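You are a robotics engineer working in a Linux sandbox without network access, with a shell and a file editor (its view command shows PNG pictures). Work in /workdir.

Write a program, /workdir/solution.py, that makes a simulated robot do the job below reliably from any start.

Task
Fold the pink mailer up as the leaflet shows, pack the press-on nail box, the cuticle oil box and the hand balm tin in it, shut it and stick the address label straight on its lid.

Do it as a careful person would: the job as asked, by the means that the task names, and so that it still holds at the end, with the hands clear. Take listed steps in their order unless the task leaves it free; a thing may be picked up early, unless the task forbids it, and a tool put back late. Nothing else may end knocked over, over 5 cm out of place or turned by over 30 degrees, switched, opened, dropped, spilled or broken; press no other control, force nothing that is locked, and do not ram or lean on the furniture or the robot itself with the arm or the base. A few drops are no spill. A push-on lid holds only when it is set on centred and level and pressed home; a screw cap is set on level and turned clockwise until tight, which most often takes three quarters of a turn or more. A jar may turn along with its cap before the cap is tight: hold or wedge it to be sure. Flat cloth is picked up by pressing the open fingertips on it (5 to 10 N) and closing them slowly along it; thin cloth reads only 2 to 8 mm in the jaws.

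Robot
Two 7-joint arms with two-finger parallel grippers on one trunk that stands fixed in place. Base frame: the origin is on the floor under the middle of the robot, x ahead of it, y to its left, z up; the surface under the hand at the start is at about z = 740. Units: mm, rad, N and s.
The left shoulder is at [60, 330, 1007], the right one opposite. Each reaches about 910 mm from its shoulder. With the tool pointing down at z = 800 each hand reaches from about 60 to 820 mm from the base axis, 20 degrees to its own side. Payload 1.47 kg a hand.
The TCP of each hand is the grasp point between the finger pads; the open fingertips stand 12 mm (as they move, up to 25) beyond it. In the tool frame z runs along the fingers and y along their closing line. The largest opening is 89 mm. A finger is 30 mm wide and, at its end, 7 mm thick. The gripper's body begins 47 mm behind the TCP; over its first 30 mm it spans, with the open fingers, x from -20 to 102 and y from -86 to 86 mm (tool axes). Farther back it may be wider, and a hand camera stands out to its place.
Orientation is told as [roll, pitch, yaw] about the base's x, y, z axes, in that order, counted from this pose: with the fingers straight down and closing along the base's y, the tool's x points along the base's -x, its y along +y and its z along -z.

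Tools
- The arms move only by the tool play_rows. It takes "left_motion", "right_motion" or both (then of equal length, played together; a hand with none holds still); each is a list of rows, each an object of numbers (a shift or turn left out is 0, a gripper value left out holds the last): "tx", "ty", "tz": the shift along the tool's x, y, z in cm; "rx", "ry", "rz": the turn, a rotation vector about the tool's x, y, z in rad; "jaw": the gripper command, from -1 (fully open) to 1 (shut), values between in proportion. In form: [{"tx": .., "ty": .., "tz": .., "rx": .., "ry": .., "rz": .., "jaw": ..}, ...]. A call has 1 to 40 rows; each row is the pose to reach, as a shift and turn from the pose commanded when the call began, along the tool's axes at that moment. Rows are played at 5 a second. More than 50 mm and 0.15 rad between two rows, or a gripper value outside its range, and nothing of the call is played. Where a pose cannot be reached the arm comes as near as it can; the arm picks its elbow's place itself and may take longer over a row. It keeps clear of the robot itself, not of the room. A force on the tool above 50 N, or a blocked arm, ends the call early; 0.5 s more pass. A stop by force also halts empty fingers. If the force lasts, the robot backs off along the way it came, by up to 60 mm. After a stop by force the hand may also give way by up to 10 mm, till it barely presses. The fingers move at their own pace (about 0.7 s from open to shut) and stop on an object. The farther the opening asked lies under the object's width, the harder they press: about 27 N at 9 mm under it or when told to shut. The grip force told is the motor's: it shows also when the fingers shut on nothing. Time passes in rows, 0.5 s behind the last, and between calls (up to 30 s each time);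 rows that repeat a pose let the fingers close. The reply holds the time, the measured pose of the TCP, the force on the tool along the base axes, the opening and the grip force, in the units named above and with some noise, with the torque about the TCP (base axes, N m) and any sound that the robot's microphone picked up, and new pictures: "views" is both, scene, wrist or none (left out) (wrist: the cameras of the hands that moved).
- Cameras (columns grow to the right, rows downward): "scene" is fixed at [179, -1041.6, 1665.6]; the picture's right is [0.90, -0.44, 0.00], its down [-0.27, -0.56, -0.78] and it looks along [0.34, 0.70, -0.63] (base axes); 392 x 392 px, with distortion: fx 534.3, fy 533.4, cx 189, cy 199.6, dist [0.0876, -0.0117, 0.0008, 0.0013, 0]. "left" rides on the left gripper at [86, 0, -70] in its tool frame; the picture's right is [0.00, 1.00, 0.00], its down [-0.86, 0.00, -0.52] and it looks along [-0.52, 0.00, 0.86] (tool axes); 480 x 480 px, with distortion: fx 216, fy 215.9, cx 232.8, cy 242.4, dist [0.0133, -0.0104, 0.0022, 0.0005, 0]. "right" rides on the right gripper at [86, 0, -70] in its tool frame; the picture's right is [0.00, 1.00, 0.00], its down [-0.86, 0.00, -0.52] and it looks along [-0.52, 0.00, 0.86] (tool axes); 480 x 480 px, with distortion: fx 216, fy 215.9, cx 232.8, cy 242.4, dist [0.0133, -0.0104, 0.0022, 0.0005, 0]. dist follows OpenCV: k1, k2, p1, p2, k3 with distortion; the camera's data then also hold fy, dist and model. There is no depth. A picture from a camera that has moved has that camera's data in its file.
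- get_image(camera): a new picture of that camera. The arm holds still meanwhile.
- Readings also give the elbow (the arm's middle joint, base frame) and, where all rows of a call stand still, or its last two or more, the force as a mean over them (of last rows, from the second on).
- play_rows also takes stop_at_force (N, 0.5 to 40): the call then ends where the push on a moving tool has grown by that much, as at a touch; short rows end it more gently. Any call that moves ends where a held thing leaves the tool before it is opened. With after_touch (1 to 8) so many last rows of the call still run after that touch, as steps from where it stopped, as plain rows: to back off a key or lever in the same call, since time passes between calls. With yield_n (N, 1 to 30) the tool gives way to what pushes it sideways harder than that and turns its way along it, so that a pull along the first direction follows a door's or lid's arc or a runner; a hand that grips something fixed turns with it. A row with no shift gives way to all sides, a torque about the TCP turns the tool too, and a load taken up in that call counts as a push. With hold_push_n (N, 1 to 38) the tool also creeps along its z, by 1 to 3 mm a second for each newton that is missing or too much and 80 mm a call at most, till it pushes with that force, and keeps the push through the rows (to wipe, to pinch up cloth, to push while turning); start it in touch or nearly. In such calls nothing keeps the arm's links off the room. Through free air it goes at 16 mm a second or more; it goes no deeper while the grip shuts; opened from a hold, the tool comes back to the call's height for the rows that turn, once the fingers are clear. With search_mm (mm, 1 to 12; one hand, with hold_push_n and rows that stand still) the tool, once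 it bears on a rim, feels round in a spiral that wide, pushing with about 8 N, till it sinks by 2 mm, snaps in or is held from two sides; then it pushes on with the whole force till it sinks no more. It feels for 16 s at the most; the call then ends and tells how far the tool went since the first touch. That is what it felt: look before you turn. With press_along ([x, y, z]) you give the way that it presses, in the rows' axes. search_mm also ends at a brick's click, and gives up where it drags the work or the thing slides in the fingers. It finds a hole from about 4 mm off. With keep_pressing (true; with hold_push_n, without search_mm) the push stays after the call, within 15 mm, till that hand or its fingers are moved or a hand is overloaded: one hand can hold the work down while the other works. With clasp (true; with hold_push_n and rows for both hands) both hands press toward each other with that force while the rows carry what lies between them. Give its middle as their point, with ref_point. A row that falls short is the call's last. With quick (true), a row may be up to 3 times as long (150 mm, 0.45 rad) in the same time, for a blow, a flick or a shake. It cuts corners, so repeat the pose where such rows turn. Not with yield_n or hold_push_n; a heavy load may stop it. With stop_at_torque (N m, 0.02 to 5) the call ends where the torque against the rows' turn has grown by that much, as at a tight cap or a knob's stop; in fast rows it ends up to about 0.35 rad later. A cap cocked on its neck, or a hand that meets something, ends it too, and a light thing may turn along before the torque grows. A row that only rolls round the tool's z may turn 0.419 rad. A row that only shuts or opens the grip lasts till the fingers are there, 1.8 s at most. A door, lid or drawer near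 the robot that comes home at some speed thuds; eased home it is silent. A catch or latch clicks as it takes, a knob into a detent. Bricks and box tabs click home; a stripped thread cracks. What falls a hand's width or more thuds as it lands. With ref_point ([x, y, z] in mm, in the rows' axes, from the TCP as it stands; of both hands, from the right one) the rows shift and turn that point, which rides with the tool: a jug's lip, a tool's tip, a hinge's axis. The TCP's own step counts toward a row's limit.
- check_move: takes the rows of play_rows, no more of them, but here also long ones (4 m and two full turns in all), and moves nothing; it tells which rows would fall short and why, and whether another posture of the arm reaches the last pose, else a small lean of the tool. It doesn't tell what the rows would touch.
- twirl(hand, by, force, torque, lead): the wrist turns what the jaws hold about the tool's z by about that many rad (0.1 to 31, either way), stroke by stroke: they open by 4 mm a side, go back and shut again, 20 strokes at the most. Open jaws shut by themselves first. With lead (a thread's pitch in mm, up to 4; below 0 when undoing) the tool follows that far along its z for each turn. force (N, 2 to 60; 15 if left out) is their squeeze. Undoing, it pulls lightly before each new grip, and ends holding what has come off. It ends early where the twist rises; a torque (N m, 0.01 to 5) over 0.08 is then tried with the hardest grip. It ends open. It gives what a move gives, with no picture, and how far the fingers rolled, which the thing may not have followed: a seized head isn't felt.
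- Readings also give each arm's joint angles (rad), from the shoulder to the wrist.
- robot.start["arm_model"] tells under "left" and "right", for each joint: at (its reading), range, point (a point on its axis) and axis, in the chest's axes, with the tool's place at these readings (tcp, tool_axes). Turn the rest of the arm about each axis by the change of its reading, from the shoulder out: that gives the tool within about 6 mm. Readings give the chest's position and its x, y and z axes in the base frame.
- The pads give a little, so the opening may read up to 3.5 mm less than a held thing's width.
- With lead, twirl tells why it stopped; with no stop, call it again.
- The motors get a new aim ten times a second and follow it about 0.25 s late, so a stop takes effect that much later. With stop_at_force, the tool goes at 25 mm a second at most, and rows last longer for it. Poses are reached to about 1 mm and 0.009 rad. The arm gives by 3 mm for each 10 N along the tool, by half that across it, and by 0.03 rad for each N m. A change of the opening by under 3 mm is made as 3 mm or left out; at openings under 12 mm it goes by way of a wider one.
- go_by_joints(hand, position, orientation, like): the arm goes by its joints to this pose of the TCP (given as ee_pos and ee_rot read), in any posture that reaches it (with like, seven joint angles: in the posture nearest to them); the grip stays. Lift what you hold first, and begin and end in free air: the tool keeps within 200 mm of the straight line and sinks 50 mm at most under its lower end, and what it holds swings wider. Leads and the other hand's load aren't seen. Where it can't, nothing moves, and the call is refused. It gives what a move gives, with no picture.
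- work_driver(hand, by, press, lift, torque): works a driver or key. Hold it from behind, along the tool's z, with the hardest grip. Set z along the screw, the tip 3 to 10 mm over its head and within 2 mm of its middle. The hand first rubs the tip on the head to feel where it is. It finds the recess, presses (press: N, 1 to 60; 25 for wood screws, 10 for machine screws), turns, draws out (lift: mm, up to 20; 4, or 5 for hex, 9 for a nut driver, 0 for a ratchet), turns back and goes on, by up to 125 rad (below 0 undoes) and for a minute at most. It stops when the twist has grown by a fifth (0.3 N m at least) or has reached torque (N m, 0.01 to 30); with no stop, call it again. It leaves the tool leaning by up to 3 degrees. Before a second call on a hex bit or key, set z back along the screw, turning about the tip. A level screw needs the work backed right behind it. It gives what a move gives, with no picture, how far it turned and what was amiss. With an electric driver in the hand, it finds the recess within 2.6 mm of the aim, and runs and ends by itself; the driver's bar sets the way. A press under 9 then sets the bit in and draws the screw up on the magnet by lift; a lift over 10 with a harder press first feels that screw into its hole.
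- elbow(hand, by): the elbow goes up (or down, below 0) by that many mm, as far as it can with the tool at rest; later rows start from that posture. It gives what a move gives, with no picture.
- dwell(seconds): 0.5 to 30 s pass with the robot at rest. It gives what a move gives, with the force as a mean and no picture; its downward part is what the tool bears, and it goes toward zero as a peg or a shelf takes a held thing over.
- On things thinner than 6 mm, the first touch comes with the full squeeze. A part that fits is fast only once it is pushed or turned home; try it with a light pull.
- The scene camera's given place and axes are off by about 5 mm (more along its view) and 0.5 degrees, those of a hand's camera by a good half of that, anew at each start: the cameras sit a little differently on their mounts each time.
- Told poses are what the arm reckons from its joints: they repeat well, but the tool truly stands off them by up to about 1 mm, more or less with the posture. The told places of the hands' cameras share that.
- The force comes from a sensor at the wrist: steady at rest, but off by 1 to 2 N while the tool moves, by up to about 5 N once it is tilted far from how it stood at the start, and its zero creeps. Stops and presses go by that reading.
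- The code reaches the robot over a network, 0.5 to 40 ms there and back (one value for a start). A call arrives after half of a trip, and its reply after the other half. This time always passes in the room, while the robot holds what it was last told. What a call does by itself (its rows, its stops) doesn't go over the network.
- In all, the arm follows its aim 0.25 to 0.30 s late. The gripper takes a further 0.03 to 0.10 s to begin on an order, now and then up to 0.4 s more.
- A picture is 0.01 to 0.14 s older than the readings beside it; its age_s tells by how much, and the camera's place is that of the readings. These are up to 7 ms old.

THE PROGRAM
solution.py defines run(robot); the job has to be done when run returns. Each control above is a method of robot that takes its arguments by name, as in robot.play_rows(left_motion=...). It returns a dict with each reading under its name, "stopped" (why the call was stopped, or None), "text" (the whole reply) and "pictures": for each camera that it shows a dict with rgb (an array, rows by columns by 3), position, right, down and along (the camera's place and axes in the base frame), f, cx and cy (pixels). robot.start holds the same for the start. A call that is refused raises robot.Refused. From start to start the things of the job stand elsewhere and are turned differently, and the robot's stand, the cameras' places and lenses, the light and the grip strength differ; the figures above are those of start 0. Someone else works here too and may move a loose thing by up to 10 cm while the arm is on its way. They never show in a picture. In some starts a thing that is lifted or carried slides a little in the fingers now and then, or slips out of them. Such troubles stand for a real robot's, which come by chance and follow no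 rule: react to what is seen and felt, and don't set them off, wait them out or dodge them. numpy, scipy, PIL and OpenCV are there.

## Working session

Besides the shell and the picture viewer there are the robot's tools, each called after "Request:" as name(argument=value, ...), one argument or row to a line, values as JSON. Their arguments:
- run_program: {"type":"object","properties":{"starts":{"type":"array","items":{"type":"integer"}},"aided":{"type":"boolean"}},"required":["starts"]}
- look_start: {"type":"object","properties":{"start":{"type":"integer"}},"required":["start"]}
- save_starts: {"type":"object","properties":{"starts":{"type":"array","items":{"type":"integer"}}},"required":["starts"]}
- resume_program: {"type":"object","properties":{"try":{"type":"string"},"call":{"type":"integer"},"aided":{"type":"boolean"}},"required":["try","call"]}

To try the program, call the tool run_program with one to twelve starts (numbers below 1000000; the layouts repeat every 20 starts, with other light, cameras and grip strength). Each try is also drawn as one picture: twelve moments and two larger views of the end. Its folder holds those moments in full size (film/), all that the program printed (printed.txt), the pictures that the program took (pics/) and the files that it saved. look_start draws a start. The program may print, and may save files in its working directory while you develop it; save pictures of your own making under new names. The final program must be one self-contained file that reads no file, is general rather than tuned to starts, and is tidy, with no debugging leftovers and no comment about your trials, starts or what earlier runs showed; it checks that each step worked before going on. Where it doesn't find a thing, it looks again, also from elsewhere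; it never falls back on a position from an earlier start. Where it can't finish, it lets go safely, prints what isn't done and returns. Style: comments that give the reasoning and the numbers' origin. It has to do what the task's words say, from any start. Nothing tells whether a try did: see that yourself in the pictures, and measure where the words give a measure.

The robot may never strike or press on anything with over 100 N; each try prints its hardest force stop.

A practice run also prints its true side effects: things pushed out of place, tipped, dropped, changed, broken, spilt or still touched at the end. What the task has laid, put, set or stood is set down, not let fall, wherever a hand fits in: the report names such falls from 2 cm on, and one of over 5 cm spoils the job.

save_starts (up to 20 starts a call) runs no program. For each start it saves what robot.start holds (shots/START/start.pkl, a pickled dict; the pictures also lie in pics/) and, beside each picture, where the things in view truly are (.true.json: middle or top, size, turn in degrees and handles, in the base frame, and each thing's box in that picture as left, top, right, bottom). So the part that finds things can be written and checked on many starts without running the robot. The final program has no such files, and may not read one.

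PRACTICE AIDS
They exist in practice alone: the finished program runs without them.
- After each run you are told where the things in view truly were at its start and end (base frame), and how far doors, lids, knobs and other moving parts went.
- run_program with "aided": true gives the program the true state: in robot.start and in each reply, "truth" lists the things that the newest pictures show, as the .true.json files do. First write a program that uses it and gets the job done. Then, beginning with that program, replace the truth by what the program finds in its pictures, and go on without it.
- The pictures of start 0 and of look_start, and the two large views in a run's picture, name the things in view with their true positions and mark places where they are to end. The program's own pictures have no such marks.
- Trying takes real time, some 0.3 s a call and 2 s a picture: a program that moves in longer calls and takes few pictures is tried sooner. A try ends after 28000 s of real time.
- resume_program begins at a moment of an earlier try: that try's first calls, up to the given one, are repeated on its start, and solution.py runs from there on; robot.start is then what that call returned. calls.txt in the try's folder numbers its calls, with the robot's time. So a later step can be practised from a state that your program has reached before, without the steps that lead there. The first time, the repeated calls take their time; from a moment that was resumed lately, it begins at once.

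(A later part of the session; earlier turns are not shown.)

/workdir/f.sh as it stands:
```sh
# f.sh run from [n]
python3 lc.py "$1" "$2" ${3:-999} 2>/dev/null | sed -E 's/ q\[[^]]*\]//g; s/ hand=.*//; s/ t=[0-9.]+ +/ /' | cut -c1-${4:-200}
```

Request:
run_program(
  starts=[167,170,176,175],
  aided=true,
)

```text
start 167: the program ran to its end; ended at 445 s after 238 calls; force stops 0; side effects: none; picture: runs/091_start167/film.png
truly, at the start (base frame, mm): pink mailer middle [506.0, 24.0, 741.0], turned -70.0 degrees; press-on nail box middle [443.0, 340.0, 748.0], turned -18.0 degrees; pink mailer inside top [510.0, 26.0, 743.0], turned -70.0 degrees; cuticle oil box middle [549.0, 312.0, 750.0], turned 112.0 degrees; hand balm tin middle [639.0, 301.0, 749.0], turned -82.0 degrees; address label middle [531.0, -294.0, 815.0], turned -85.0 degrees; pink mailer right front ear middle [466.0, -120.0, 741.0], turned to -0.0 degrees (shut 90.0, open 0.0); pink mailer front wall middle [423.0, -7.0, 741.0], turned to 0.0 degrees (shut 90.0, open 0.0); pink mailer right outer wall middle [551.0, -96.0, 741.0], turned to -0.0 degrees (shut 90.0, open 0.0); pink mailer right wall top middle [562.0, -127.0, 741.0], turned to 0.0 degrees (shut 90.0, open 0.0); pink mailer right inner wall middle [573.0, -157.0, 741.0], turned to 0.0 degrees (shut 90.0, open 0.0); pink mailer left inner wall middle [439.0, 205.0, 741.0], turned to 0.0 degrees (shut 90.0, open 0.0); pink mailer right back ear middle [630.0, -59.0, 741.0], turned to 0.0 degrees (shut 90.0, open 0.0); pink mailer left wall top middle [450.0, 175.0, 741.0], turned to 0.0 degrees (shut 90.0, open 0.0); pink mailer back wall middle [589.0, 55.0, 741.0], turned to -0.0 degrees (shut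 90.0, open 0.0); pink mailer left front ear middle [382.0, 107.0, 741.0], turned to -0.0 degrees (shut 90.0, open 0.0)
truly, at the end (base frame, mm): pink mailer middle [435.0, 41.0, 741.0], turned -90.0 degrees; press-on nail box middle [443.0, 340.0, 748.0], turned -18.0 degrees; pink mailer inside top [439.0, 41.0, 743.0], turned -90.0 degrees; cuticle oil box middle [549.0, 312.0, 750.0], turned 112.0 degrees; hand balm tin middle [639.0, 301.0, 749.0], turned -82.0 degrees; address label middle [531.0, -294.0, 815.0], turned -85.0 degrees; pink mailer right lid wing middle [498.0, -68.0, 859.0], turned to -0.3 degrees (shut 90.0, open 0.0); pink mailer left lid wing middle [498.0, 149.0, 859.0], turned to 0.2 degrees (shut 90.0, open 0.0); pink mailer right wall top middle [435.0, -95.0, 791.0], turned to 29.9 degrees (shut 90.0, open 0.0); pink mailer right inner wall middle [435.0, -69.0, 806.0], turned to 74.2 degrees (shut 90.0, open 0.0); pink mailer left wall top middle [435.0, 136.0, 801.0], turned to 79.5 degrees (shut 90.0, open 0.0); label feeder middle [582.0, -290.0, 777.0], turned -85.0 degrees; pink mailer right outer wall middle [435.0, -76.0, 765.0], turned to 51.3 degrees (shut 90.0, open 0.0); pink mailer right front ear middle [401.0, -56.0, 770.0], turned to 85.5 degrees (shut 90.0, open 0.0); pink mailer left outer wall middle [435.0, 139.0, 771.0], turned to 89.6 degrees (shut 90.0, open 0.0); pink mailer left front ear middle [402.0, 136.0, 770.0], turned to 89.5 degrees (shut 90.0, open 0.0)
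truly, parts that move: pink mailer right front ear turns from 90 (shut) to 0 (open) degrees: -0 at the start, -0 to 109 on the way, 85.5 at the end; pink mailer front wall turns from 90 (shut) to 0 (open) degrees: 0 at the start, -21.9 to 91 on the way, 88.3 at the end; pink mailer right outer wall turns from 90 (shut) to 0 (open) degrees: -0 at the start, -0 to 90.4 on the way, 51.3 at the end; pink mailer right wall top turns from 90 (shut) to 0 (open) degrees: 0 at the start, 0 to 45 on the way, 29.9 at the end; pink mailer right inner wall turns from 90 (shut) to 0 (open) degrees: 0 at the start, 0 to 139.6 on the way, 74.2 at the end; pink mailer left inner wall turns from 90 (shut) to 0 (open) degrees: 0 at the start, 0 to 106.4 on the way, 99.6 at the end; pink mailer right back ear turns from 90 (shut) to 0 (open) degrees: 0 at the start, 0 to 108.9 on the way, 85.7 at the end; pink mailer left wall top turns from 90 (shut) to 0 (open) degrees: 0 at the start, 0 to 87.1 on the way, 79.5 at the end
TROUBLE in 6 call 154
Could not roll the right side wall: the right wall did not lock.
TROUBLE in 6 call 191
Could not roll the right side wall: the right wall did not lock.
TROUBLE in 6 call 228
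Could not roll the right side wall: the right wall did not lock.
Not done: roll the right side wall, set the tray in place, pack the goods, fold the lid's flaps, shut the lid, lay the label on, press the label down.
END

start 170: the program ran to its end; ended at 494 s after 262 calls; force stops 0; side effects: none; picture: runs/091_start170/film.png
truly, at the start (base frame, mm): pink mailer middle [592.0, -117.0, 741.0], turned -112.0 degrees; press-on nail box middle [588.0, 176.0, 748.0], turned -103.0 degrees; pink mailer inside top [596.0, -119.0, 743.0], turned -112.0 degrees; cuticle oil box middle [664.0, 184.0, 750.0], turned -82.0 degrees; hand balm tin middle [737.0, 144.0, 749.0], turned -86.0 degrees; address label middle [656.0, -427.0, 815.0], turned -103.0 degrees; pink mailer right front ear middle [466.0, -197.0, 741.0], turned to -0.0 degrees (shut 90.0, open 0.0); pink mailer right wall top middle [532.0, -266.0, 741.0], turned to 0.0 degrees (shut 90.0, open 0.0); pink mailer right outer wall middle [544.0, -236.0, 741.0], turned to -0.0 degrees (shut 90.0, open 0.0); pink mailer right inner wall middle [520.0, -296.0, 741.0], turned to 0.0 degrees (shut 90.0, open 0.0); pink mailer front wall middle [510.0, -84.0, 741.0], turned to 0.0 degrees (shut 90.0, open 0.0); pink mailer left front ear middle [557.0, 28.0, 741.0], turned to -0.0 degrees (shut 90.0, open 0.0); pink mailer right back ear middle [627.0, -262.0, 741.0], turned to 0.0 degrees (shut 90.0, open 0.0); pink mailer back wall middle [674.0, -150.0, 741.0], turned to -0.0 degrees (shut 90.0, open 0.0); pink mailer left outer wall middle [640.0, 2.0, 741.0], turned to -0.0 degrees (shut 90.0, open 0.0); pink mailer left wall top middle [652.0, 32.0, 741.0], turned to 0.0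 degrees (shut 90.0, open 0.0)
truly, at the end (base frame, mm): pink mailer middle [494.0, -104.0, 741.0], turned -90.0 degrees; press-on nail box middle [588.0, 176.0, 748.0], turned -103.0 degrees; pink mailer inside top [498.0, -104.0, 743.0], turned -90.0 degrees; cuticle oil box middle [664.0, 184.0, 750.0], turned -82.0 degrees; hand balm tin middle [737.0, 144.0, 749.0], turned -86.0 degrees; address label middle [656.0, -427.0, 815.0], turned -103.0 degrees; pink mailer left wall top middle [493.0, 32.0, 791.0], turned to 29.5 degrees (shut 90.0, open 0.0); pink mailer left inner wall middle [493.0, 7.0, 808.0], turned to 70.4 degrees (shut 90.0, open 0.0); pink mailer right lid wing middle [599.0, -212.0, 850.0], turned to 0.2 degrees (shut 90.0, open 0.0); pink mailer left lid wing middle [597.0, 6.0, 850.0], turned to 0.1 degrees (shut 90.0, open 0.0); pink mailer right inner wall middle [495.0, -297.0, 742.0], turned to -0.0 degrees (shut 90.0, open 0.0); pink mailer right wall top middle [495.0, -265.0, 742.0], turned to 0.0 degrees (shut 90.0, open 0.0); pink mailer right front ear middle [431.0, -202.0, 780.0], turned to 84.2 degrees (shut 90.0, open 0.0); pink mailer left front ear middle [430.0, -7.0, 780.0], turned to 84.0 degrees (shut 90.0, open 0.0); pink mailer left outer wall middle [493.0, 13.0, 765.0], turned to 51.3 degrees (shut 90.0, open 0.0); pink mailer right back ear middle [540.0, -201.0, 777.0], turned to 83.5 degrees (shut 90.0, open 0.0)
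truly, parts that move: pink mailer right front ear turns from 90 (shut) to 0 (open) degrees: -0 at the start, -0 to 91.7 on the way, 84.2 at the end; pink mailer right wall top turns from 90 (shut) to 0 (open) degrees: 0 at the start, 0 to 0 on the way, 0 at the end; pink mailer right outer wall turns from 90 (shut) to 0 (open) degrees: -0 at the start, -0.1 to 0.7 on the way, 0 at the end; pink mailer right inner wall turns from 90 (shut) to 0 (open) degrees: 0 at the start, 0 to 0 on the way, -0 at the end; pink mailer front wall turns from 90 (shut) to 0 (open) degrees: 0 at the start, -22.7 to 91.1 on the way, 40.9 at the end; pink mailer left front ear turns from 90 (shut) to 0 (open) degrees: -0 at the start, -0 to 99.6 on the way, 84 at the end; pink mailer right back ear turns from 90 (shut) to 0 (open) degrees: 0 at the start, 0 to 91.4 on the way, 83.5 at the end; pink mailer back wall turns from 90 (shut) to 0 (open) degrees: -0 at the start, -0 to 136.1 on the way, 68 at the end
TROUBLE in 5 call 138
Could not roll the left side wall: the left wall did not lock.
TROUBLE in 5 call 195
Could not roll the left side wall: the left wall did not lock.
TROUBLE in 5 call 252
Could not roll the left side wall: the left wall did not lock.
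Not done: roll the left side wall, roll the right side wall, set the tray in place, pack the goods, fold the lid's flaps, shut the lid, lay the label on, press the label down.
END

start 176: the program ran to its end; ended at 684 s after 386 calls; force stops 0; side effects: none; picture: runs/091_start176/film.png
truly, at the start (base frame, mm): pink mailer middle [496.0, 41.0, 741.0], turned -95.0 degrees; press-on nail box middle [462.0, 344.0, 748.0], turned 173.0 degrees; pink mailer inside top [499.0, 41.0, 743.0], turned -95.0 degrees; cuticle oil box middle [575.0, 414.0, 750.0], turned -143.0 degrees; hand balm tin middle [626.0, 316.0, 749.0], turned -91.0 degrees; address label middle [517.0, -253.0, 815.0], turned -77.0 degrees; pink mailer left inner wall middle [514.0, 233.0, 741.0], turned to 0.0 degrees (shut 90.0, open 0.0); pink mailer left wall top middle [511.0, 201.0, 741.0], turned to 0.0 degrees (shut 90.0, open 0.0); pink mailer right back ear middle [571.0, -88.0, 741.0], turned to 0.0 degrees (shut 90.0, open 0.0); pink mailer right outer wall middle [483.0, -86.0, 741.0], turned to -0.0 degrees (shut 90.0, open 0.0); pink mailer back wall middle [584.0, 33.0, 741.0], turned to -0.0 degrees (shut 90.0, open 0.0); pink mailer right wall top middle [480.0, -119.0, 741.0], turned to 0.0 degrees (shut 90.0, open 0.0); pink mailer left front ear middle [420.0, 170.0, 741.0], turned to -0.0 degrees (shut 90.0, open 0.0); pink mailer left outer wall middle [508.0, 168.0, 741.0], turned to -0.0 degrees (shut 90.0, open 0.0); pink mailer right inner wall middle [477.0, -151.0, 741.0], turned to 0.0 degrees (shut 90.0, open 0.0); pink mailer right front ear middle [397.0, -71.0, 741.0], turned to -0.0 degrees (shut 90.0, open 0.0)
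truly, at the end (base frame, mm): pink mailer middle [431.0, 17.0, 741.0], turned -91.0 degrees; address label middle [431.0, -5.0, 801.0], turned -91.0 degrees; pink mailer right wall top middle [430.0, -78.0, 801.0], turned to 88.0 degrees (shut 90.0, open 0.0); pink mailer left wall top middle [432.0, 112.0, 801.0], turned to 86.8 degrees (shut 90.0, open 0.0); label feeder middle [567.0, -242.0, 777.0], turned -77.0 degrees; pink mailer right outer wall middle [430.0, -81.0, 771.0], turned to 89.5 degrees (shut 90.0, open 0.0); pink mailer left outer wall middle [433.0, 116.0, 771.0], turned to 89.5 degrees (shut 90.0, open 0.0); pink mailer right inner wall middle [430.0, -74.0, 772.0], turned to 91.3 degrees (shut 90.0, open 0.0); pink mailer left lid wing middle [432.0, 104.0, 776.0], turned to 91.3 degrees (shut 90.0, open 0.0); pink mailer left inner wall middle [432.0, 109.0, 772.0], turned to 92.5 degrees (shut 90.0, open 0.0); pink mailer right lid wing middle [430.0, -65.0, 777.0], turned to 103.2 degrees (shut 90.0, open 0.0); pink mailer lid middle [431.0, 17.0, 798.0], turned to 91.1 degrees (shut 90.0, open 0.0); pink mailer front wall middle [372.0, 18.0, 771.0], turned to 89.2 degrees (shut 90.0, open 0.0); pink mailer tuck flap middle [375.0, 18.0, 770.0], turned to 88.5 degrees (shut 90.0, open 0.0); pink mailer back wall middle [489.0, 16.0, 771.0], turned to 91.2 degrees (shut 90.0, open 0.0)
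truly, parts that move: pink mailer left inner wall turns from 90 (shut) to 0 (open) degrees: 0 at the start, 0 to 100 on the way, 92.5 at the end; pink mailer left wall top turns from 90 (shut) to 0 (open) degrees: 0 at the start, 0 to 98.3 on the way, 86.8 at the end; pink mailer right back ear turns from 90 (shut) to 0 (open) degrees: 0 at the start, -0.1 to 91 on the way, 89.5 at the end; pink mailer right outer wall turns from 90 (shut) to 0 (open) degrees: -0 at the start, -0 to 90.4 on the way, 89.5 at the end; pink mailer back wall turns from 90 (shut) to 0 (open) degrees: -0 at the start, -0 to 116.1 on the way, 91.2 at the end; pink mailer right wall top turns from 90 (shut) to 0 (open) degrees: 0 at the start, 0 to 99.4 on the way, 88 at the end; pink mailer left front ear turns from 90 (shut) to 0 (open) degrees: -0 at the start, -0 to 90.1 on the way, 89.5 at the end; pink mailer left outer wall turns from 90 (shut) to 0 (open) degrees: -0 at the start, -2.1 to 90.4 on the way, 89.5 at the end
END

start 175: the program ran to its end; ended at 593 s after 358 calls; force stops 0; side effects: no balm was dropped, not set down; hand balm tin was let fall 8 cm into its place; picture: runs/091_start175/film.png
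truly, at the start (base frame, mm): pink mailer middle [562.0, -9.0, 741.0], turned -59.0 degrees; press-on nail box middle [519.0, 304.0, 748.0], turned 7.0 degrees; pink mailer inside top [565.0, -7.0, 743.0], turned -59.0 degrees; cuticle oil box middle [632.0, 285.0, 750.0], turned -88.0 degrees; hand balm tin middle [695.0, 259.0, 749.0], turned -85.0 degrees; address label middle [556.0, -308.0, 815.0], turned -80.0 degrees; pink mailer front wall middle [486.0, -54.0, 741.0], turned to 0.0 degrees (shut 90.0, open 0.0); pink mailer left front ear middle [424.0, 50.0, 741.0], turned to -0.0 degrees (shut 90.0, open 0.0); pink mailer left inner wall middle [462.0, 157.0, 741.0], turned to 0.0 degrees (shut 90.0, open 0.0); pink mailer left wall top middle [479.0, 129.0, 741.0], turned to 0.0 degrees (shut 90.0, open 0.0); pink mailer right front ear middle [550.0, -157.0, 741.0], turned to -0.0 degrees (shut 90.0, open 0.0); pink mailer left outer wall middle [496.0, 101.0, 741.0], turned to -0.0 degrees (shut 90.0, open 0.0); pink mailer left back ear middle [574.0, 140.0, 741.0], turned to 0.0 degrees (shut 90.0, open 0.0); pink mailer right outer wall middle [628.0, -118.0, 741.0], turned to -0.0 degrees (shut 90.0, open 0.0); pink mailer right wall top middle [645.0, -146.0, 741.0], turned to 0.0 degrees (shut 90.0, open 0.0); pink mailer back wall middle [638.0, 37.0, 741.0], turned to -0.0 degrees (shut 90.0, open 0.0)
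truly, at the end (base frame, mm): pink mailer middle [452.0, -39.0, 741.0], turned -90.0 degrees; press-on nail box middle [459.0, 11.0, 751.0], turned -3.0 degrees; pink mailer inside top [456.0, -39.0, 743.0], turned -90.0 degrees; cuticle oil box middle [461.0, -28.0, 753.0], turned -3.0 degrees; hand balm tin middle [448.0, 140.0, 749.0], turned 60.0 degrees; address label middle [556.0, -308.0, 815.0], turned -80.0 degrees; pink mailer left lid wing middle [518.0, 70.0, 859.0], turned to 0.0 degrees (shut 90.0, open 0.0); pink mailer right lid wing middle [518.0, -147.0, 859.0], turned to -1.4 degrees (shut 90.0, open 0.0); pink mailer left wall top middle [453.0, 57.0, 801.0], turned to 88.7 degrees (shut 90.0, open 0.0); pink mailer right wall top middle [452.0, -134.0, 801.0], turned to 86.0 degrees (shut 90.0, open 0.0); label feeder middle [606.0, -299.0, 777.0], turned -80.0 degrees; pink mailer left outer wall middle [453.0, 60.0, 771.0], turned to 89.5 degrees (shut 90.0, open 0.0); pink mailer right outer wall middle [452.0, -137.0, 771.0], turned to 89.5 degrees (shut 90.0, open 0.0); pink mailer left front ear middle [419.0, 57.0, 770.0], turned to 89.5 degrees (shut 90.0, open 0.0); pink mailer left inner wall middle [453.0, 53.0, 772.0], turned to 90.7 degrees (shut 90.0, open 0.0); pink mailer right inner wall middle [452.0, -130.0, 772.0], turned to 93.3 degrees (shut 90.0, open 0.0)
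truly, parts that move: pink mailer front wall turns from 90 (shut) to 0 (open) degrees: 0 at the start, -23.3 to 92 on the way, 89.4 at the end; pink mailer left front ear turns from 90 (shut) to 0 (open) degrees: -0 at the start, -0 to 90.1 on the way, 89.5 at the end; pink mailer left inner wall turns from 90 (shut) to 0 (open) degrees: 0 at the start, 0 to 100.2 on the way, 90.7 at the end; pink mailer left wall top turns from 90 (shut) to 0 (open) degrees: 0 at the start, 0 to 99.1 on the way, 88.7 at the end; pink mailer right front ear turns from 90 (shut) to 0 (open) degrees: -0 at the start, -0 to 91.6 on the way, 89.5 at the end; pink mailer left outer wall turns from 90 (shut) to 0 (open) degrees: -0 at the start, -1.6 to 90.4 on the way, 89.5 at the end; pink mailer left back ear turns from 90 (shut) to 0 (open) degrees: 0 at the start, 0 to 90.1 on the way, 89.5 at the end; pink mailer right outer wall turns from 90 (shut) to 0 (open) degrees: -0 at the start, -0 to 90.4 on the way, 89.5 at the end
TROUBLE in 8 call 302
Could not pack the goods: the hand balm tin was not found.
TROUBLE in 8 call 327
Could not pack the goods: the hand balm tin was not found.
TROUBLE in 8 call 352
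Could not pack the goods: the hand balm tin was not found.
Not done: pack the goods, fold the lid's flaps, shut the lid, lay the label on, press the label down.
END
```

```bash
cd /workdir && for s in 167 170 176 175; do echo $s; sh f.sh 091_$s "==== STEP 8" 500 150 | grep "SEEN.*True\|DROPPED\|TROUB\|reach\|limit" | head -20; done
```

```text
167
170
176
DROPPED nail -100
SEEN press-on nail box by ('True', array([-145.9,  -12.9]), -171) [-147.6  -11.     8.4] -2.0 180
SEEN press-on nail box in ('True', array([-33.2,   1.7]), -59) [-34.3   2.3  11.4] 180.0 180
DROPPED oil -112
SEEN cuticle oil box by ('True', array([-150.7,   -3.5]), -167) [-111.2   -3.9   90.4] 180.0 0
SEEN cuticle oil box in ('True', array([24.7,  1.4]), 12) [24.8  3.  13.4] 0.0 180
DROPPED balm -100
SEEN hand balm tin in ('True', array([40.8, -1.2]), 18) [41.1  0.2 12.4] -46.0 0
175
DROPPED nail -100
SEEN press-on nail box by ('True', array([-142.2,   -4.5]), -167) [-144.5   -2.6    7.5] -180.0 180
SEEN press-on nail box in ('True', array([-36.7,   3.9]), -62) [-36.3   4.1  10.5] -1.0 180
DROPPED oil -112
SEEN cuticle oil box by ('True', array([-149.9,   -3.5]), -166) [-113.7   -1.9   92.5] 180.0 1
SEEN cuticle oil box in ('True', array([24.1,  6.3]), 12) [24.8  7.5 12.5] -1.0 180
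DROPPED balm -100
TROUBLE the hand balm tin was not found
SEEN press-on nail box in ('True', array([-49.3,   5.6]), -75) [-49.4   5.8  10.5] -3.0 180
SEEN cuticle oil box in ('True', array([-9.5,  7.3]), -22) [-10.4   8.   12.5] -3.0 180
TROUBLE the hand balm tin was not found
SEEN press-on nail box in ('True', array([-50.3,   5.7]), -76) [-50.2   6.1  10.5] -3.0 180
SEEN cuticle oil box in ('True', array([-10.6,   7.2]), -23) [-11.2   8.3  12.5] -3.0 180
TROUBLE the hand balm tin was not found
```

```bash
cd /workdir; ls; wc -l src/*.py; ls runs | tail -20
```

```text
bw.py
cam.py
crop.py
cum.py
dev.py
drop.sh
dry.py
dry.sh
drysum.py
dv.py
edges.json
edges.py
exp.py
exp_drop.py
f.sh
geo.py
goods_in.py
jm.py
kin.py
lc.py
lg.sh
lib0.py
m_exp.py
m_exp_full.py
m_fw.py
m_label_exp.py
m_survey.py
mk.py
mont.py
ov.py
pic.py
pics
pr.sh
rolls.py
runs
shots
side2d.py
solution.py
sq.py
src
src_071
src_074
src_078
src_080
src_081
start0
sub_helpers.py
t_afresh.py
t_col.py
t_ears.py
t_edge.py
t_packed.py
t_packed2.py
t_packed3.py
t_survey.py
truth.py
v
x_cal.py
zoom.py
  299 src/a_base.py
  230 src/b_vision.py
  104 src/c_models.py
  187 src/d_bench.py
  381 src/e_fold.py
  196 src/f_pack.py
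  177 src/g_shut.py
  126 src/h_label.py
   41 src/y_main.py
   80 src/z_dev.py
 1821 total
081_start149
081_start150
081_start152
081_start155
081_start157
081_start159
082_start142
082_start144
083_start142
084_start144
085_start144
086_start144
087_start144
088_start144
089_start144
090_start144
091_start167
091_start170
091_start175
091_start176
```

```bash
cd /workdir; cat src/e_fold.py
```

```text
# ---------------------------------------------------------------- folding the tray
# A crease that is bent and let go keeps only about 0.57 of (bend - 10 degrees), so every panel is
# bent far past the angle at which it is to stay. All poses are worked out in the mailer's frame.

HELD_CARD = (1.5, 5.0)                           # the opening with one layer of card in the jaws
HELD_SIDE = (7.0, 12.0)                          # and with the three layers of a rolled side wall
LID_AT = vec(0, 61.0, 60.3)                      # the lid's foot, with the back wall upright
FLAPS = [(-223, 223, -60, 60)]                   # room that the side panels take while they lie flat
WALLED = FLAPS + [(-150, 150, 60, 110)]          # with the back wall, its ears and the wings' feet
BLANK = FLAPS + [(-150, 150, -118, 118), (-136, 136, 118, 225), (-83, 83, 225, 283)]
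# Corners of the shut fingers' end, from its middle: the pads, and the ribs on their backs.
FINGER_END = np.array([(i * x, j * y, z) for x, y, z in ((15, 6, 0), (8, 12.6, -7.5))
                       for i in (-1, 1) for j in (-1, 1)])


def holds(arms, side, limits=HELD_CARD):
    return limits[0] < arms.gap(side) < limits[1]


def against(point, normal, R):
    """Shut fingers that just touch the face of the card whose middle is at `point`."""
    return tips_at(point + normal * (MID + (-(FINGER_END @ R.T) @ normal).max()), R, 0)


def push_to_edge(bench):
    """Flat card can't be picked off the table, so slide the blank until its front wall overhangs
    the edge by 34 mm. Fingertips pressed on it slip as readily as it does; instead they stand on the
    table in the two corners behind the side panels, which also turns it square."""
    arms = bench.arms

    def behind(frame, room, w):
        # The lean lifts the cameras over the feeder.
        return {s: arms.eased(s, frame(tips_at((s * 174, 62 + room, w), aim((s * 0.12, 0, -1), s * X), 0)))
                for s in NAME}

    def paths(*stops):
        return {s: [stop[s] for stop in stops] for s in NAME}

    for attempt in range(6):
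        box, goal = bench.box, bench.roomiest(BLANK, [bench.edge + 84], (0, bench.mailer["y"]))
        shift, turn = goal.origin - box.origin, goal.yaw - box.yaw
        if shift[0] > -6 and abs(turn) < 4:
            return
        arms.fly(behind(box, 8, 120))
        bench.see_mailer([LEFT, RIGHT])
        if np.linalg.norm(bench.box.origin - box.origin) > 5:
            continue
        arms.play(paths(*[behind(box, 8, w) for w in (14, 10, 7, 5)]))
        n = int(np.hypot(np.linalg.norm(shift), 3 * turn) / 8) + 2
        way = [behind(Frame(box.origin + shift * t, box.yaw + turn * t), 0, 2.5) for t in np.linspace(0, 1, n)]
        arms.play(paths(*[behind(box, 8, 2.5)] * 4, *way, way[-1]), hold_push_n=4)
        arms.play(paths(behind(goal, 5, 10), behind(goal, 5, 120)))
        bench.mailer.update(x=goal.origin[0], y=goal.origin[1], yaw=goal.yaw)
        bench.see_mailer([LEFT, RIGHT])
    raise Trouble("the blank could not be slid to the table's edge")


def wall_grip(side, wall, gap):
    """Jaws 24 mm deep astride the front wall, which stands at `wall` degrees. The hand tilts 20 degrees
    to its own side, so that both hands fit on the wall."""
    c, s = cos_sin(wall)
    w = max(MID + WALL_V * s - 24, 10)
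    return tips_at((side * 31, -WALL_V - c * (WALL_V + w / s) / 2, w), aim((-side * 0.364, 0, -1), side * X), gap)


def set_down(arms, side):
    """Lower the held front wall by touch: its springy crease would keep the floor off the table."""
    arms.move(side, arms.at[side].raised(-20), step=2, stop_at_force=3)
    arms.ease(side)


def take_wall(bench, side):
    """Grip the front wall from above and free the other hand. The closing jaws draw the wall upright,
    and rise with its edge, which would stick on the pad."""
    arms = bench.arms
    if bench.holder == side:
        return
    bench.inspect(side, 270, {"front": 25})
    box, wall = bench.box, min(bench.mailer["front"], 90)
    if wall < 25:
        raise Trouble("the front wall does not stand up")
    arms.fly({side: box(wall_grip(side, wall, 70)).backed(60)})
    arms.move(side, *[box(wall_grip(side, wall, gap)) for gap in (70, 55, 40)],
              *[box(wall_grip(side, a, 24 / np.tan(np.radians(a)))) for a in np.linspace(max(wall, 35), 90, 5)],
              *[box(wall_grip(side, 90, 0))] * 2)
    if not holds(arms, side, (1.5, 8)):
        raise Trouble("the front wall could not be gripped")
    if bench.holder:
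        let_go(bench, bench.holder)
    else:
        set_down(arms, side)
    bench.holder, bench.mailer["front"] = side, 88.0


def take_side(bench, side):
    """Grip a rolled side wall from above, unless that hand has kept hold of it."""
    arms = bench.arms
    if bench.holder == side:
        return
    bench.inspect(side, 25, {"lid": 4}, spread=True)
    pose = bench.box(tips_at((side * EAR_U, -15, 30), aim(-Z, -Y), 0))
    arms.fly({side: pose.raised(70).opened(36)})
    arms.move(side, pose.opened(36))
    arms.grip(side, 0)
    if not holds(arms, side, HELD_SIDE):
        raise Trouble(f"the {NAME[side]} wall could not be gripped")
    bench.holder = side


def let_go(bench, side):
    bench.arms.grip(side, 25, rows=4)
    bench.arms.move(side, bench.arms.at[side].backed(70))


def pin(bench, side, u, v):
    """Hold the card down with the shut fingertips, leaning out of the other hand's way."""
    pose = bench.arms.eased(side, bench.box(tips_at((u, v, 12), aim((-0.4 * side, -0.3, -1), side * X), 0)))
    bench.arms.fly({side: pose.raised(35)})
    bench.arms.move(side, pose)
    bench.arms.press(side, 25, keep=True)


def wall_push(side, u, wall):
    """Shut fingers under the front wall, 40 mm from its crease. They lean by 32 degrees, so up to
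    58 the wall's edge rides on them, and from there on their tips push its face."""
    c, s = cos_sin(wall)
    along, outward = vec(0, -c, s), vec(0, -s, -c)
    crease, R = vec(u, -WALL_V, MID), aim((0, np.tan(np.radians(32)), -1), -side * X)
    if wall > 58:
        return against(crease + along * 40, outward, R)
    back = np.cross(X, R[:, 2])
    return tips_at(crease + along * 58.5 + outward * MID - back * 12.6 + R[:, 2] * 30, R, 0)


def raise_front_wall(bench):
    """One hand pins the floor. The other reaches under the overhanging wall and pushes it over to
    135 degrees, which leaves it at 65. Then it can be taken from above."""
    arms = bench.arms
    if bench.mailer["front"] > 30:
        return take_wall(bench, LEFT)
    push_to_edge(bench)
    # The farther hand pushes, on the far part of the wall: a nearer arm would have to fold up.
    # The pin stands in line with the push, or the blank would turn about it.
    box, side = bench.box, LEFT if bench.mailer["y"] < 0 else RIGHT
    u = np.clip(box.origin[1] - side * 60, -60, 60)
    under = box(wall_push(side, u, -10))
    bench.hover(side, 90, 0)
    pin(bench, -side, u, 35)
    arms.fly({side: under.shifted(box.way(0, -40, 70))})
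    path = [box(wall_push(side, u, a)) for a in (*range(-10, 136, 5), 135, *range(120, 59, -15))]
    arms.move(side, under.shifted(box.way(0, -30, 0)), *path, path[-1].backed(70))
    arms.move(-side, arms.at[-side].backed(50))
    for hand in (side, -side):
        bench.hover(hand, 270)
    bench.mailer["front"] = 65.0
    take_wall(bench, LEFT)


def crease_back_wall(bench):
    """The long lid hangs on the back wall and would give first, so the crease is made from the other
    side: the lid is pinned and the floor swung over the back wall by the front wall, to 145 degrees,
    where the ears meet the side panels. Set down again, the wall stands at about 60 degrees."""
    arms = bench.arms
    take_wall(bench, LEFT)
    bench.see_mailer([RIGHT, LEFT], {"front": 5})
    grip = bench.box.local(arms.at[LEFT]).turned(-X, vec(0, -WALL_V, MID), 90 - bench.mailer["front"])
    # Near enough for the hand to reach over, with the crease on the table and clear of the leaflet.
    x = np.clip(400, bench.edge - 40, bench.edge + 20)
    here = bench.roomiest(BLANK, [x], (x, np.clip(bench.mailer["y"], -60, 20)), tall=[(-223, 223, 60, 165)])

    def swung(box, floor, wall, lift=0.0):
        return box(grip.turned(-X, vec(0, -WALL_V, MID), wall - 90)
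                   .turned(-X, vec(0, WALL_V, MID), floor)).raised(lift)

    def wall(floor):
        return np.interp(floor, (0, 100, 145), (90, -10, -25))      # keeps the hand nearly upright

    bench.slide(LEFT, here)
    # From 25 degrees on, a lid that an earlier swing has left standing lies low enough to be pinned.
    arms.move(LEFT, *[swung(here, a, wall(a)) for a in range(5, 26, 5)])
    pin(bench, RIGHT, 60, 180)
    arms.move(LEFT, *[swung(here, a, wall(a)) for a in range(30, 121, 5)])
    # Past the upright the crease can no longer skid through under the hand, and the pin can go.
    away = arms.at[RIGHT].backed(30)
    arms.move(RIGHT, away, away.shifted(here.way(150, -20, 120)))
    arms.move(LEFT, *[swung(here, a, wall(a), -1) for a in (*range(125, 146, 5), 145, 145)])
    arms.move(LEFT, *[swung(here, a, wall(a), (145 - a) / 6) for a in range(140, 94, -5)],
              *[swung(here, a, max(-10, 90 - 1.25 * a), min(8, a / 10)) for a in range(90, -1, -5)])
    bench.mailer["back"] = 60.0
    if not holds(arms, LEFT):
        raise Trouble("the front wall slipped out of the fingers")
    bench.slide(LEFT, place_for_ears(bench, LEFT))
    set_down(arms, LEFT)                                 # the wall may have slid in the fingers
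    bench.inspect(RIGHT, 270, {"back": 10, "lid": 4, "front": 4})
    if bench.mailer["back"] < 50:
        raise Trouble("the back wall does not stand up")


def tray_xs(bench):
    """From where the whole floor lies on the table to a little behind that."""
    return bench.edge + np.arange(65, 131, 5.0)


def place_for_ears(bench, side):
    """The right hand needs room by the feeder; the left one for getting under the left panel later."""
    if side == RIGHT:
        return bench.roomiest(WALLED, tray_xs(bench), (450, -40), tall=[(0, 290, -110, 90), (0, 265, 90, 145)])
    return bench.roomiest(WALLED, tray_xs(bench), (450, -80), low=[(-255, 0, -40, 10)])


def ear_push(side, end, wall, ear, lean, out=34, up=22, forward=0):
    """Shut fingers behind the ear of that wall, `out` from its crease and `up` along the wall."""
    c, s = cos_sin(wall)
    along, inward = vec(0, end * c, s), vec(0, -end * s, c)
    c, s = cos_sin(ear)
    point = vec(side * EAR_U, end * WALL_V, MID) + along * up + (side * X * c + inward * s) * out
    R = aim(-Z - side * X * np.tan(np.radians(lean)) + Y * np.tan(np.radians(forward)), -Y)
    return against(point, side * X * s - inward * c, R)


def fold_ears(bench, side):
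    """Sweep both ears of one side round to 170 degrees, which leaves them at about 85. The hand
    comes back the same way, so that it doesn't brush them open."""
    arms = bench.arms
    take_wall(bench, -side)
    bench.slide(-side, place_for_ears(bench, side))
    bench.inspect(side, 25, {"back": 5, "lid": 4, "front": 4}, spread=True)
    box, wall = bench.box, bench.mailer["back"]
    sweep = (*range(-10, 171, 12), 170, *range(150, 69, -20))

    def front(ear):
        return arms.eased(side, box(ear_push(side, FRONT, 90, ear, 15)))

    def back(ear):
        # The hand starts out sideways to get in under the wing, and ends leaning away from the lid.
        return box(ear_push(side, BACK, wall, ear, np.interp(ear, (45, 100), (40, 15)),
                            np.interp(ear, (0, 60), (42, 34)), np.interp(ear, (0, 60), (22, 18)),
                            np.interp(ear, (45, 100), (0, 10 + max(0, wall - 65)))))

    arms.fly({side: front(-20).raised(70)})
    arms.move(side, front(-20), *map(front, sweep), front(70).raised(60))
    beside = back(-15).shifted(box.way(side * 32, 0, 25))
    arms.move(side, beside.shifted(box.way(0, -60, 30)), beside, back(-15))
    arms.move(side, *map(back, sweep), back(70).shifted(box.way(side * 30, -30, 60)))
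    bench.mailer.update(ears(side, 85.0))
    # An ear that still stands out takes up 2 % of the picture's pink.
    views = bench.inspect(side, 25, {"back": 5, "lid": 4}, spread=True, out=235)[:1]
    folded, flat = (likeness(views, mailer_shape({**bench.mailer, **ears(side, deg)}), PINK) for deg in (85, 0))
    if flat > folded + 0.01:
        bench.mailer.update(ears(side, 0.0))
        raise Trouble(f"the {NAME[side]} ears did not stay folded")


def square_walls(bench):
    """A side panel only rolls over ears whose walls stand upright, so the right hand must hold both
    walls at once, by the tips of both right ears. Pulled upright and let go, the back wall stops 10
    degrees higher than before, and then the tips are just near enough for one grip. Pushed down, the
    pads slide on the front ear and take the back ear along."""
    arms = bench.arms
    take_wall(bench, LEFT)
    bench.slide(LEFT, place_for_ears(bench, LEFT))
    # From well outside the back wall is seen edge on, which tells its angle best.
    bench.inspect(RIGHT, 25, {"back": 5, "lid": 4, "front": 4}, spread=True, out=235)
    box, leaning = bench.box, bench.mailer["back"]

    def on_back_ear(wall, u, gap):
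        return box(tips_at((u, 22, 22), aim((0, 0.3, -1), -Y), gap).turned(X, vec(0, WALL_V, MID), wall - 90))

    def on_tips(tips, gap, lean=3):
        return box(tips_at(tips, aim((0, np.tan(np.radians(lean)), -1), -Y), gap))

    closing = np.linspace(EAR_U + 3, EAR_U, 5)
    arms.fly({RIGHT: on_back_ear(leaning, closing[0], 30).backed(55)})
    arms.move(RIGHT, on_back_ear(leaning, closing[0], 30), *[on_back_ear(leaning, u, 0) for u in closing])
    if not holds(arms, RIGHT):
        raise Trouble("the right back ear could not be gripped")
    arms.move(RIGHT, *[on_back_ear(a, EAR_U, 0) for a in (*np.linspace(leaning, 88, 6), 88)])
    arms.move(RIGHT, *[on_back_ear(a, EAR_U, 0) for a in (84, 80, 76, 72, 72)])
    arms.grip(RIGHT, 26, rows=4)
    arms.move(RIGHT, on_tips((closing[0], 6, 30), 26), *[on_tips((u, 6, 30), 0) for u in closing])
    # Rocking keeps the pads sliding. If the robot stops the hand as it lands on the floor, it is there.
    with suppress(Trouble):
        arms.move(RIGHT, *[on_tips((EAR_U, np.interp(row, (6, 14), (6, -1)), 30), 0, lean)
                           for row, lean in enumerate((3, 7, 11, 7) * 4 + (3,))], hold_push_n=38)
    # Now the front ear is jammed down and its wall leans in by 2 degrees, where the side wall's top has
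    # only 1.5 to spare. So the hand ends tipped back on the fingertips' rear corner, which lifts that
    # ear by 2 mm; its body then leans the lid back by about 10 degrees.
    landed = box.local(arms.at[RIGHT]).backed(-tip_length(0)).p
    arms.move(RIGHT, *[on_tips(landed, 0, lean) for lean in (5, 7, 5, 3) * 2 + (1, -1, -3, -5, -5)], hold_push_n=35)
    arms.ease(RIGHT)
    if not holds(arms, RIGHT):
        raise Trouble("the right ears could not be gripped")
    let_go(bench, LEFT)
    bench.holder = None
    bench.mailer.update({"back": 89.0, "front": 88.0, "lid": -10.0, **ears(RIGHT, 90.0)})
    bench.try_angles(bench.inspect(LEFT, 25, {"back": 5, "lid": 4}, spread=True), ["front"])
    if bench.mailer["back"] < 83 or bench.mailer["front"] < 60:
        raise Trouble("the walls do not stand upright")
    bench.mailer["front"] = 88.0


def lean_lid_back(bench):
    """A side panel rises only 4 mm in front of the lid's wing, so the lid must not lean forward.
    Pushed back by 20 degrees, it stays at about 5."""
    def at(lid):
        c, s = cos_sin(lid)
        return bench.box(against(LID_AT + vec(-50, -100 * s, 100 * c), -Y, aim((0, 0.25, -1), -Y)))

    bench.arms.fly({LEFT: at(18).raised(30)})
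    bench.arms.move(LEFT, *map(at, (18, *range(12, -21, -4), *range(-20, 19, 6))))
    bench.mailer["lid"] = -5.0


# The fingertips' ways round a side panel: u, w, the hand's lean and its opening. Open fingers give way
# when pushed on their backs, so shut ones first raise the panel and crease its top over the ears.
# Then the outer finger backs the outer wall while the inner one draws the far half down inside.
CREASE = [(206, 9.5, 45, 0), (182, 54, 45, 0), (144, 86, 45, 0), (104, 98, 45, 0), (81, 94, 45, 0),
          (67, 81, 45, 0), (61, 65, 45, 0), (63, 55, 45, 0)]
ROLL = [(175, 62, 52, 46), (94, 68.5, 52, 46), (81.7, 54, 35, 47), (80.4, 40.3, 20, 41), (84, 33, 10, 31),
        (85, 24, 4, 29), (86, 16, 0, 30)]


def roll_side(bench, side):
    """Roll a side panel over the ears until its tabs click into the floor, and keep hold of it."""
    arms = bench.arms
    bench.inspect(side, 25, {"back": 3, "lid": 4, "front": 3}, spread=True)
    box, held = bench.box, arms.at[-side]

    def at(u, w, lean, gap):
        c, s = cos_sin(lean)
        return box(tips_at((side * u, -15, w), aim((-side * s, 0, -c), -Y), gap))

    arms.fly({side: at(262, 90, 45, 0)})
    if not bench.mailer["top", side]:
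        # The other hand tips the tray by 5.5 degrees: the panel's end rises 30 mm, room for the fingers.
        tipped = held.turned(box.way(0, -side, 0), box.point(-side * OUTER_U, 0, 0), 5.5)
        arms.play({side: [at(262, 60, 45, 0), at(226, 9.5, 45, 0), at(*CREASE[0]), at(*CREASE[0])],
                   -side: [tipped, tipped, tipped, held]})
        arms.move(side, *[at(*key) for key in (*between(CREASE, 3), CREASE[-1], *CREASE[:1:-1])], at(175, 80, 52, 0))
    bench.mailer.update(side_wall(side, SPRUNG))
    arms.heard = ""
    arms.move(side, *[at(*key) for key in (ROLL[0], *between(ROLL, 4))])
    # Two pinches bend the inner wall home, and its tabs catch in their slots. A push on the wall's
    # top seats them.
    for u in (EAR_U - 5, EAR_U):
        arms.move(side, *[at(u, 14, 0, 0)] * 8, *[at(u, 14, 0, 36)] * 5)
    arms.move(side, at(EAR_U, 90, 0, 36), *[at(EAR_U, 90, 0, 0)] * 3, at(EAR_U, 70, 0, 0))
    for newtons in (15, 25, 35):
        arms.press(side, newtons)
        if "click" in arms.heard:
            break
    arms.move(side, at(EAR_U, 90, 0, 0), *[at(EAR_U, 90, 0, 36)] * 2)
    if "click" not in arms.heard:
        raise Trouble(f"the {NAME[side]} wall did not lock")
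    bench.mailer.update({**side_wall(side, LOCKED), **ears(side, 90.0)})
    arms.move(side, at(EAR_U, 30, 0, 36))
    arms.grip(side, 0)
    if not holds(arms, side, HELD_SIDE):
        raise Trouble(f"the {NAME[side]} wall could not be gripped")
    arms.grip(-side, 30, rows=4)
    arms.move(-side, arms.at[-side].raised(85))
    bench.holder = side


def roll_left_side(bench):
    if not bench.locked(LEFT):
        square_walls(bench)
        lean_lid_back(bench)
        roll_side(bench, LEFT)


def roll_right_side(bench):
    if bench.locked(RIGHT):
        return
    take_side(bench, LEFT)
    # The right hand works from far out, so it needs room beside or before the feeder.
    bench.slide(LEFT, bench.roomiest([(-100, 223, -60, 60)], tray_xs(bench), (450, 40),
                                     tall=[(0, 370, -130, 45)], low=[(0, 255, -60, 60)]))
    roll_side(bench, RIGHT)
```

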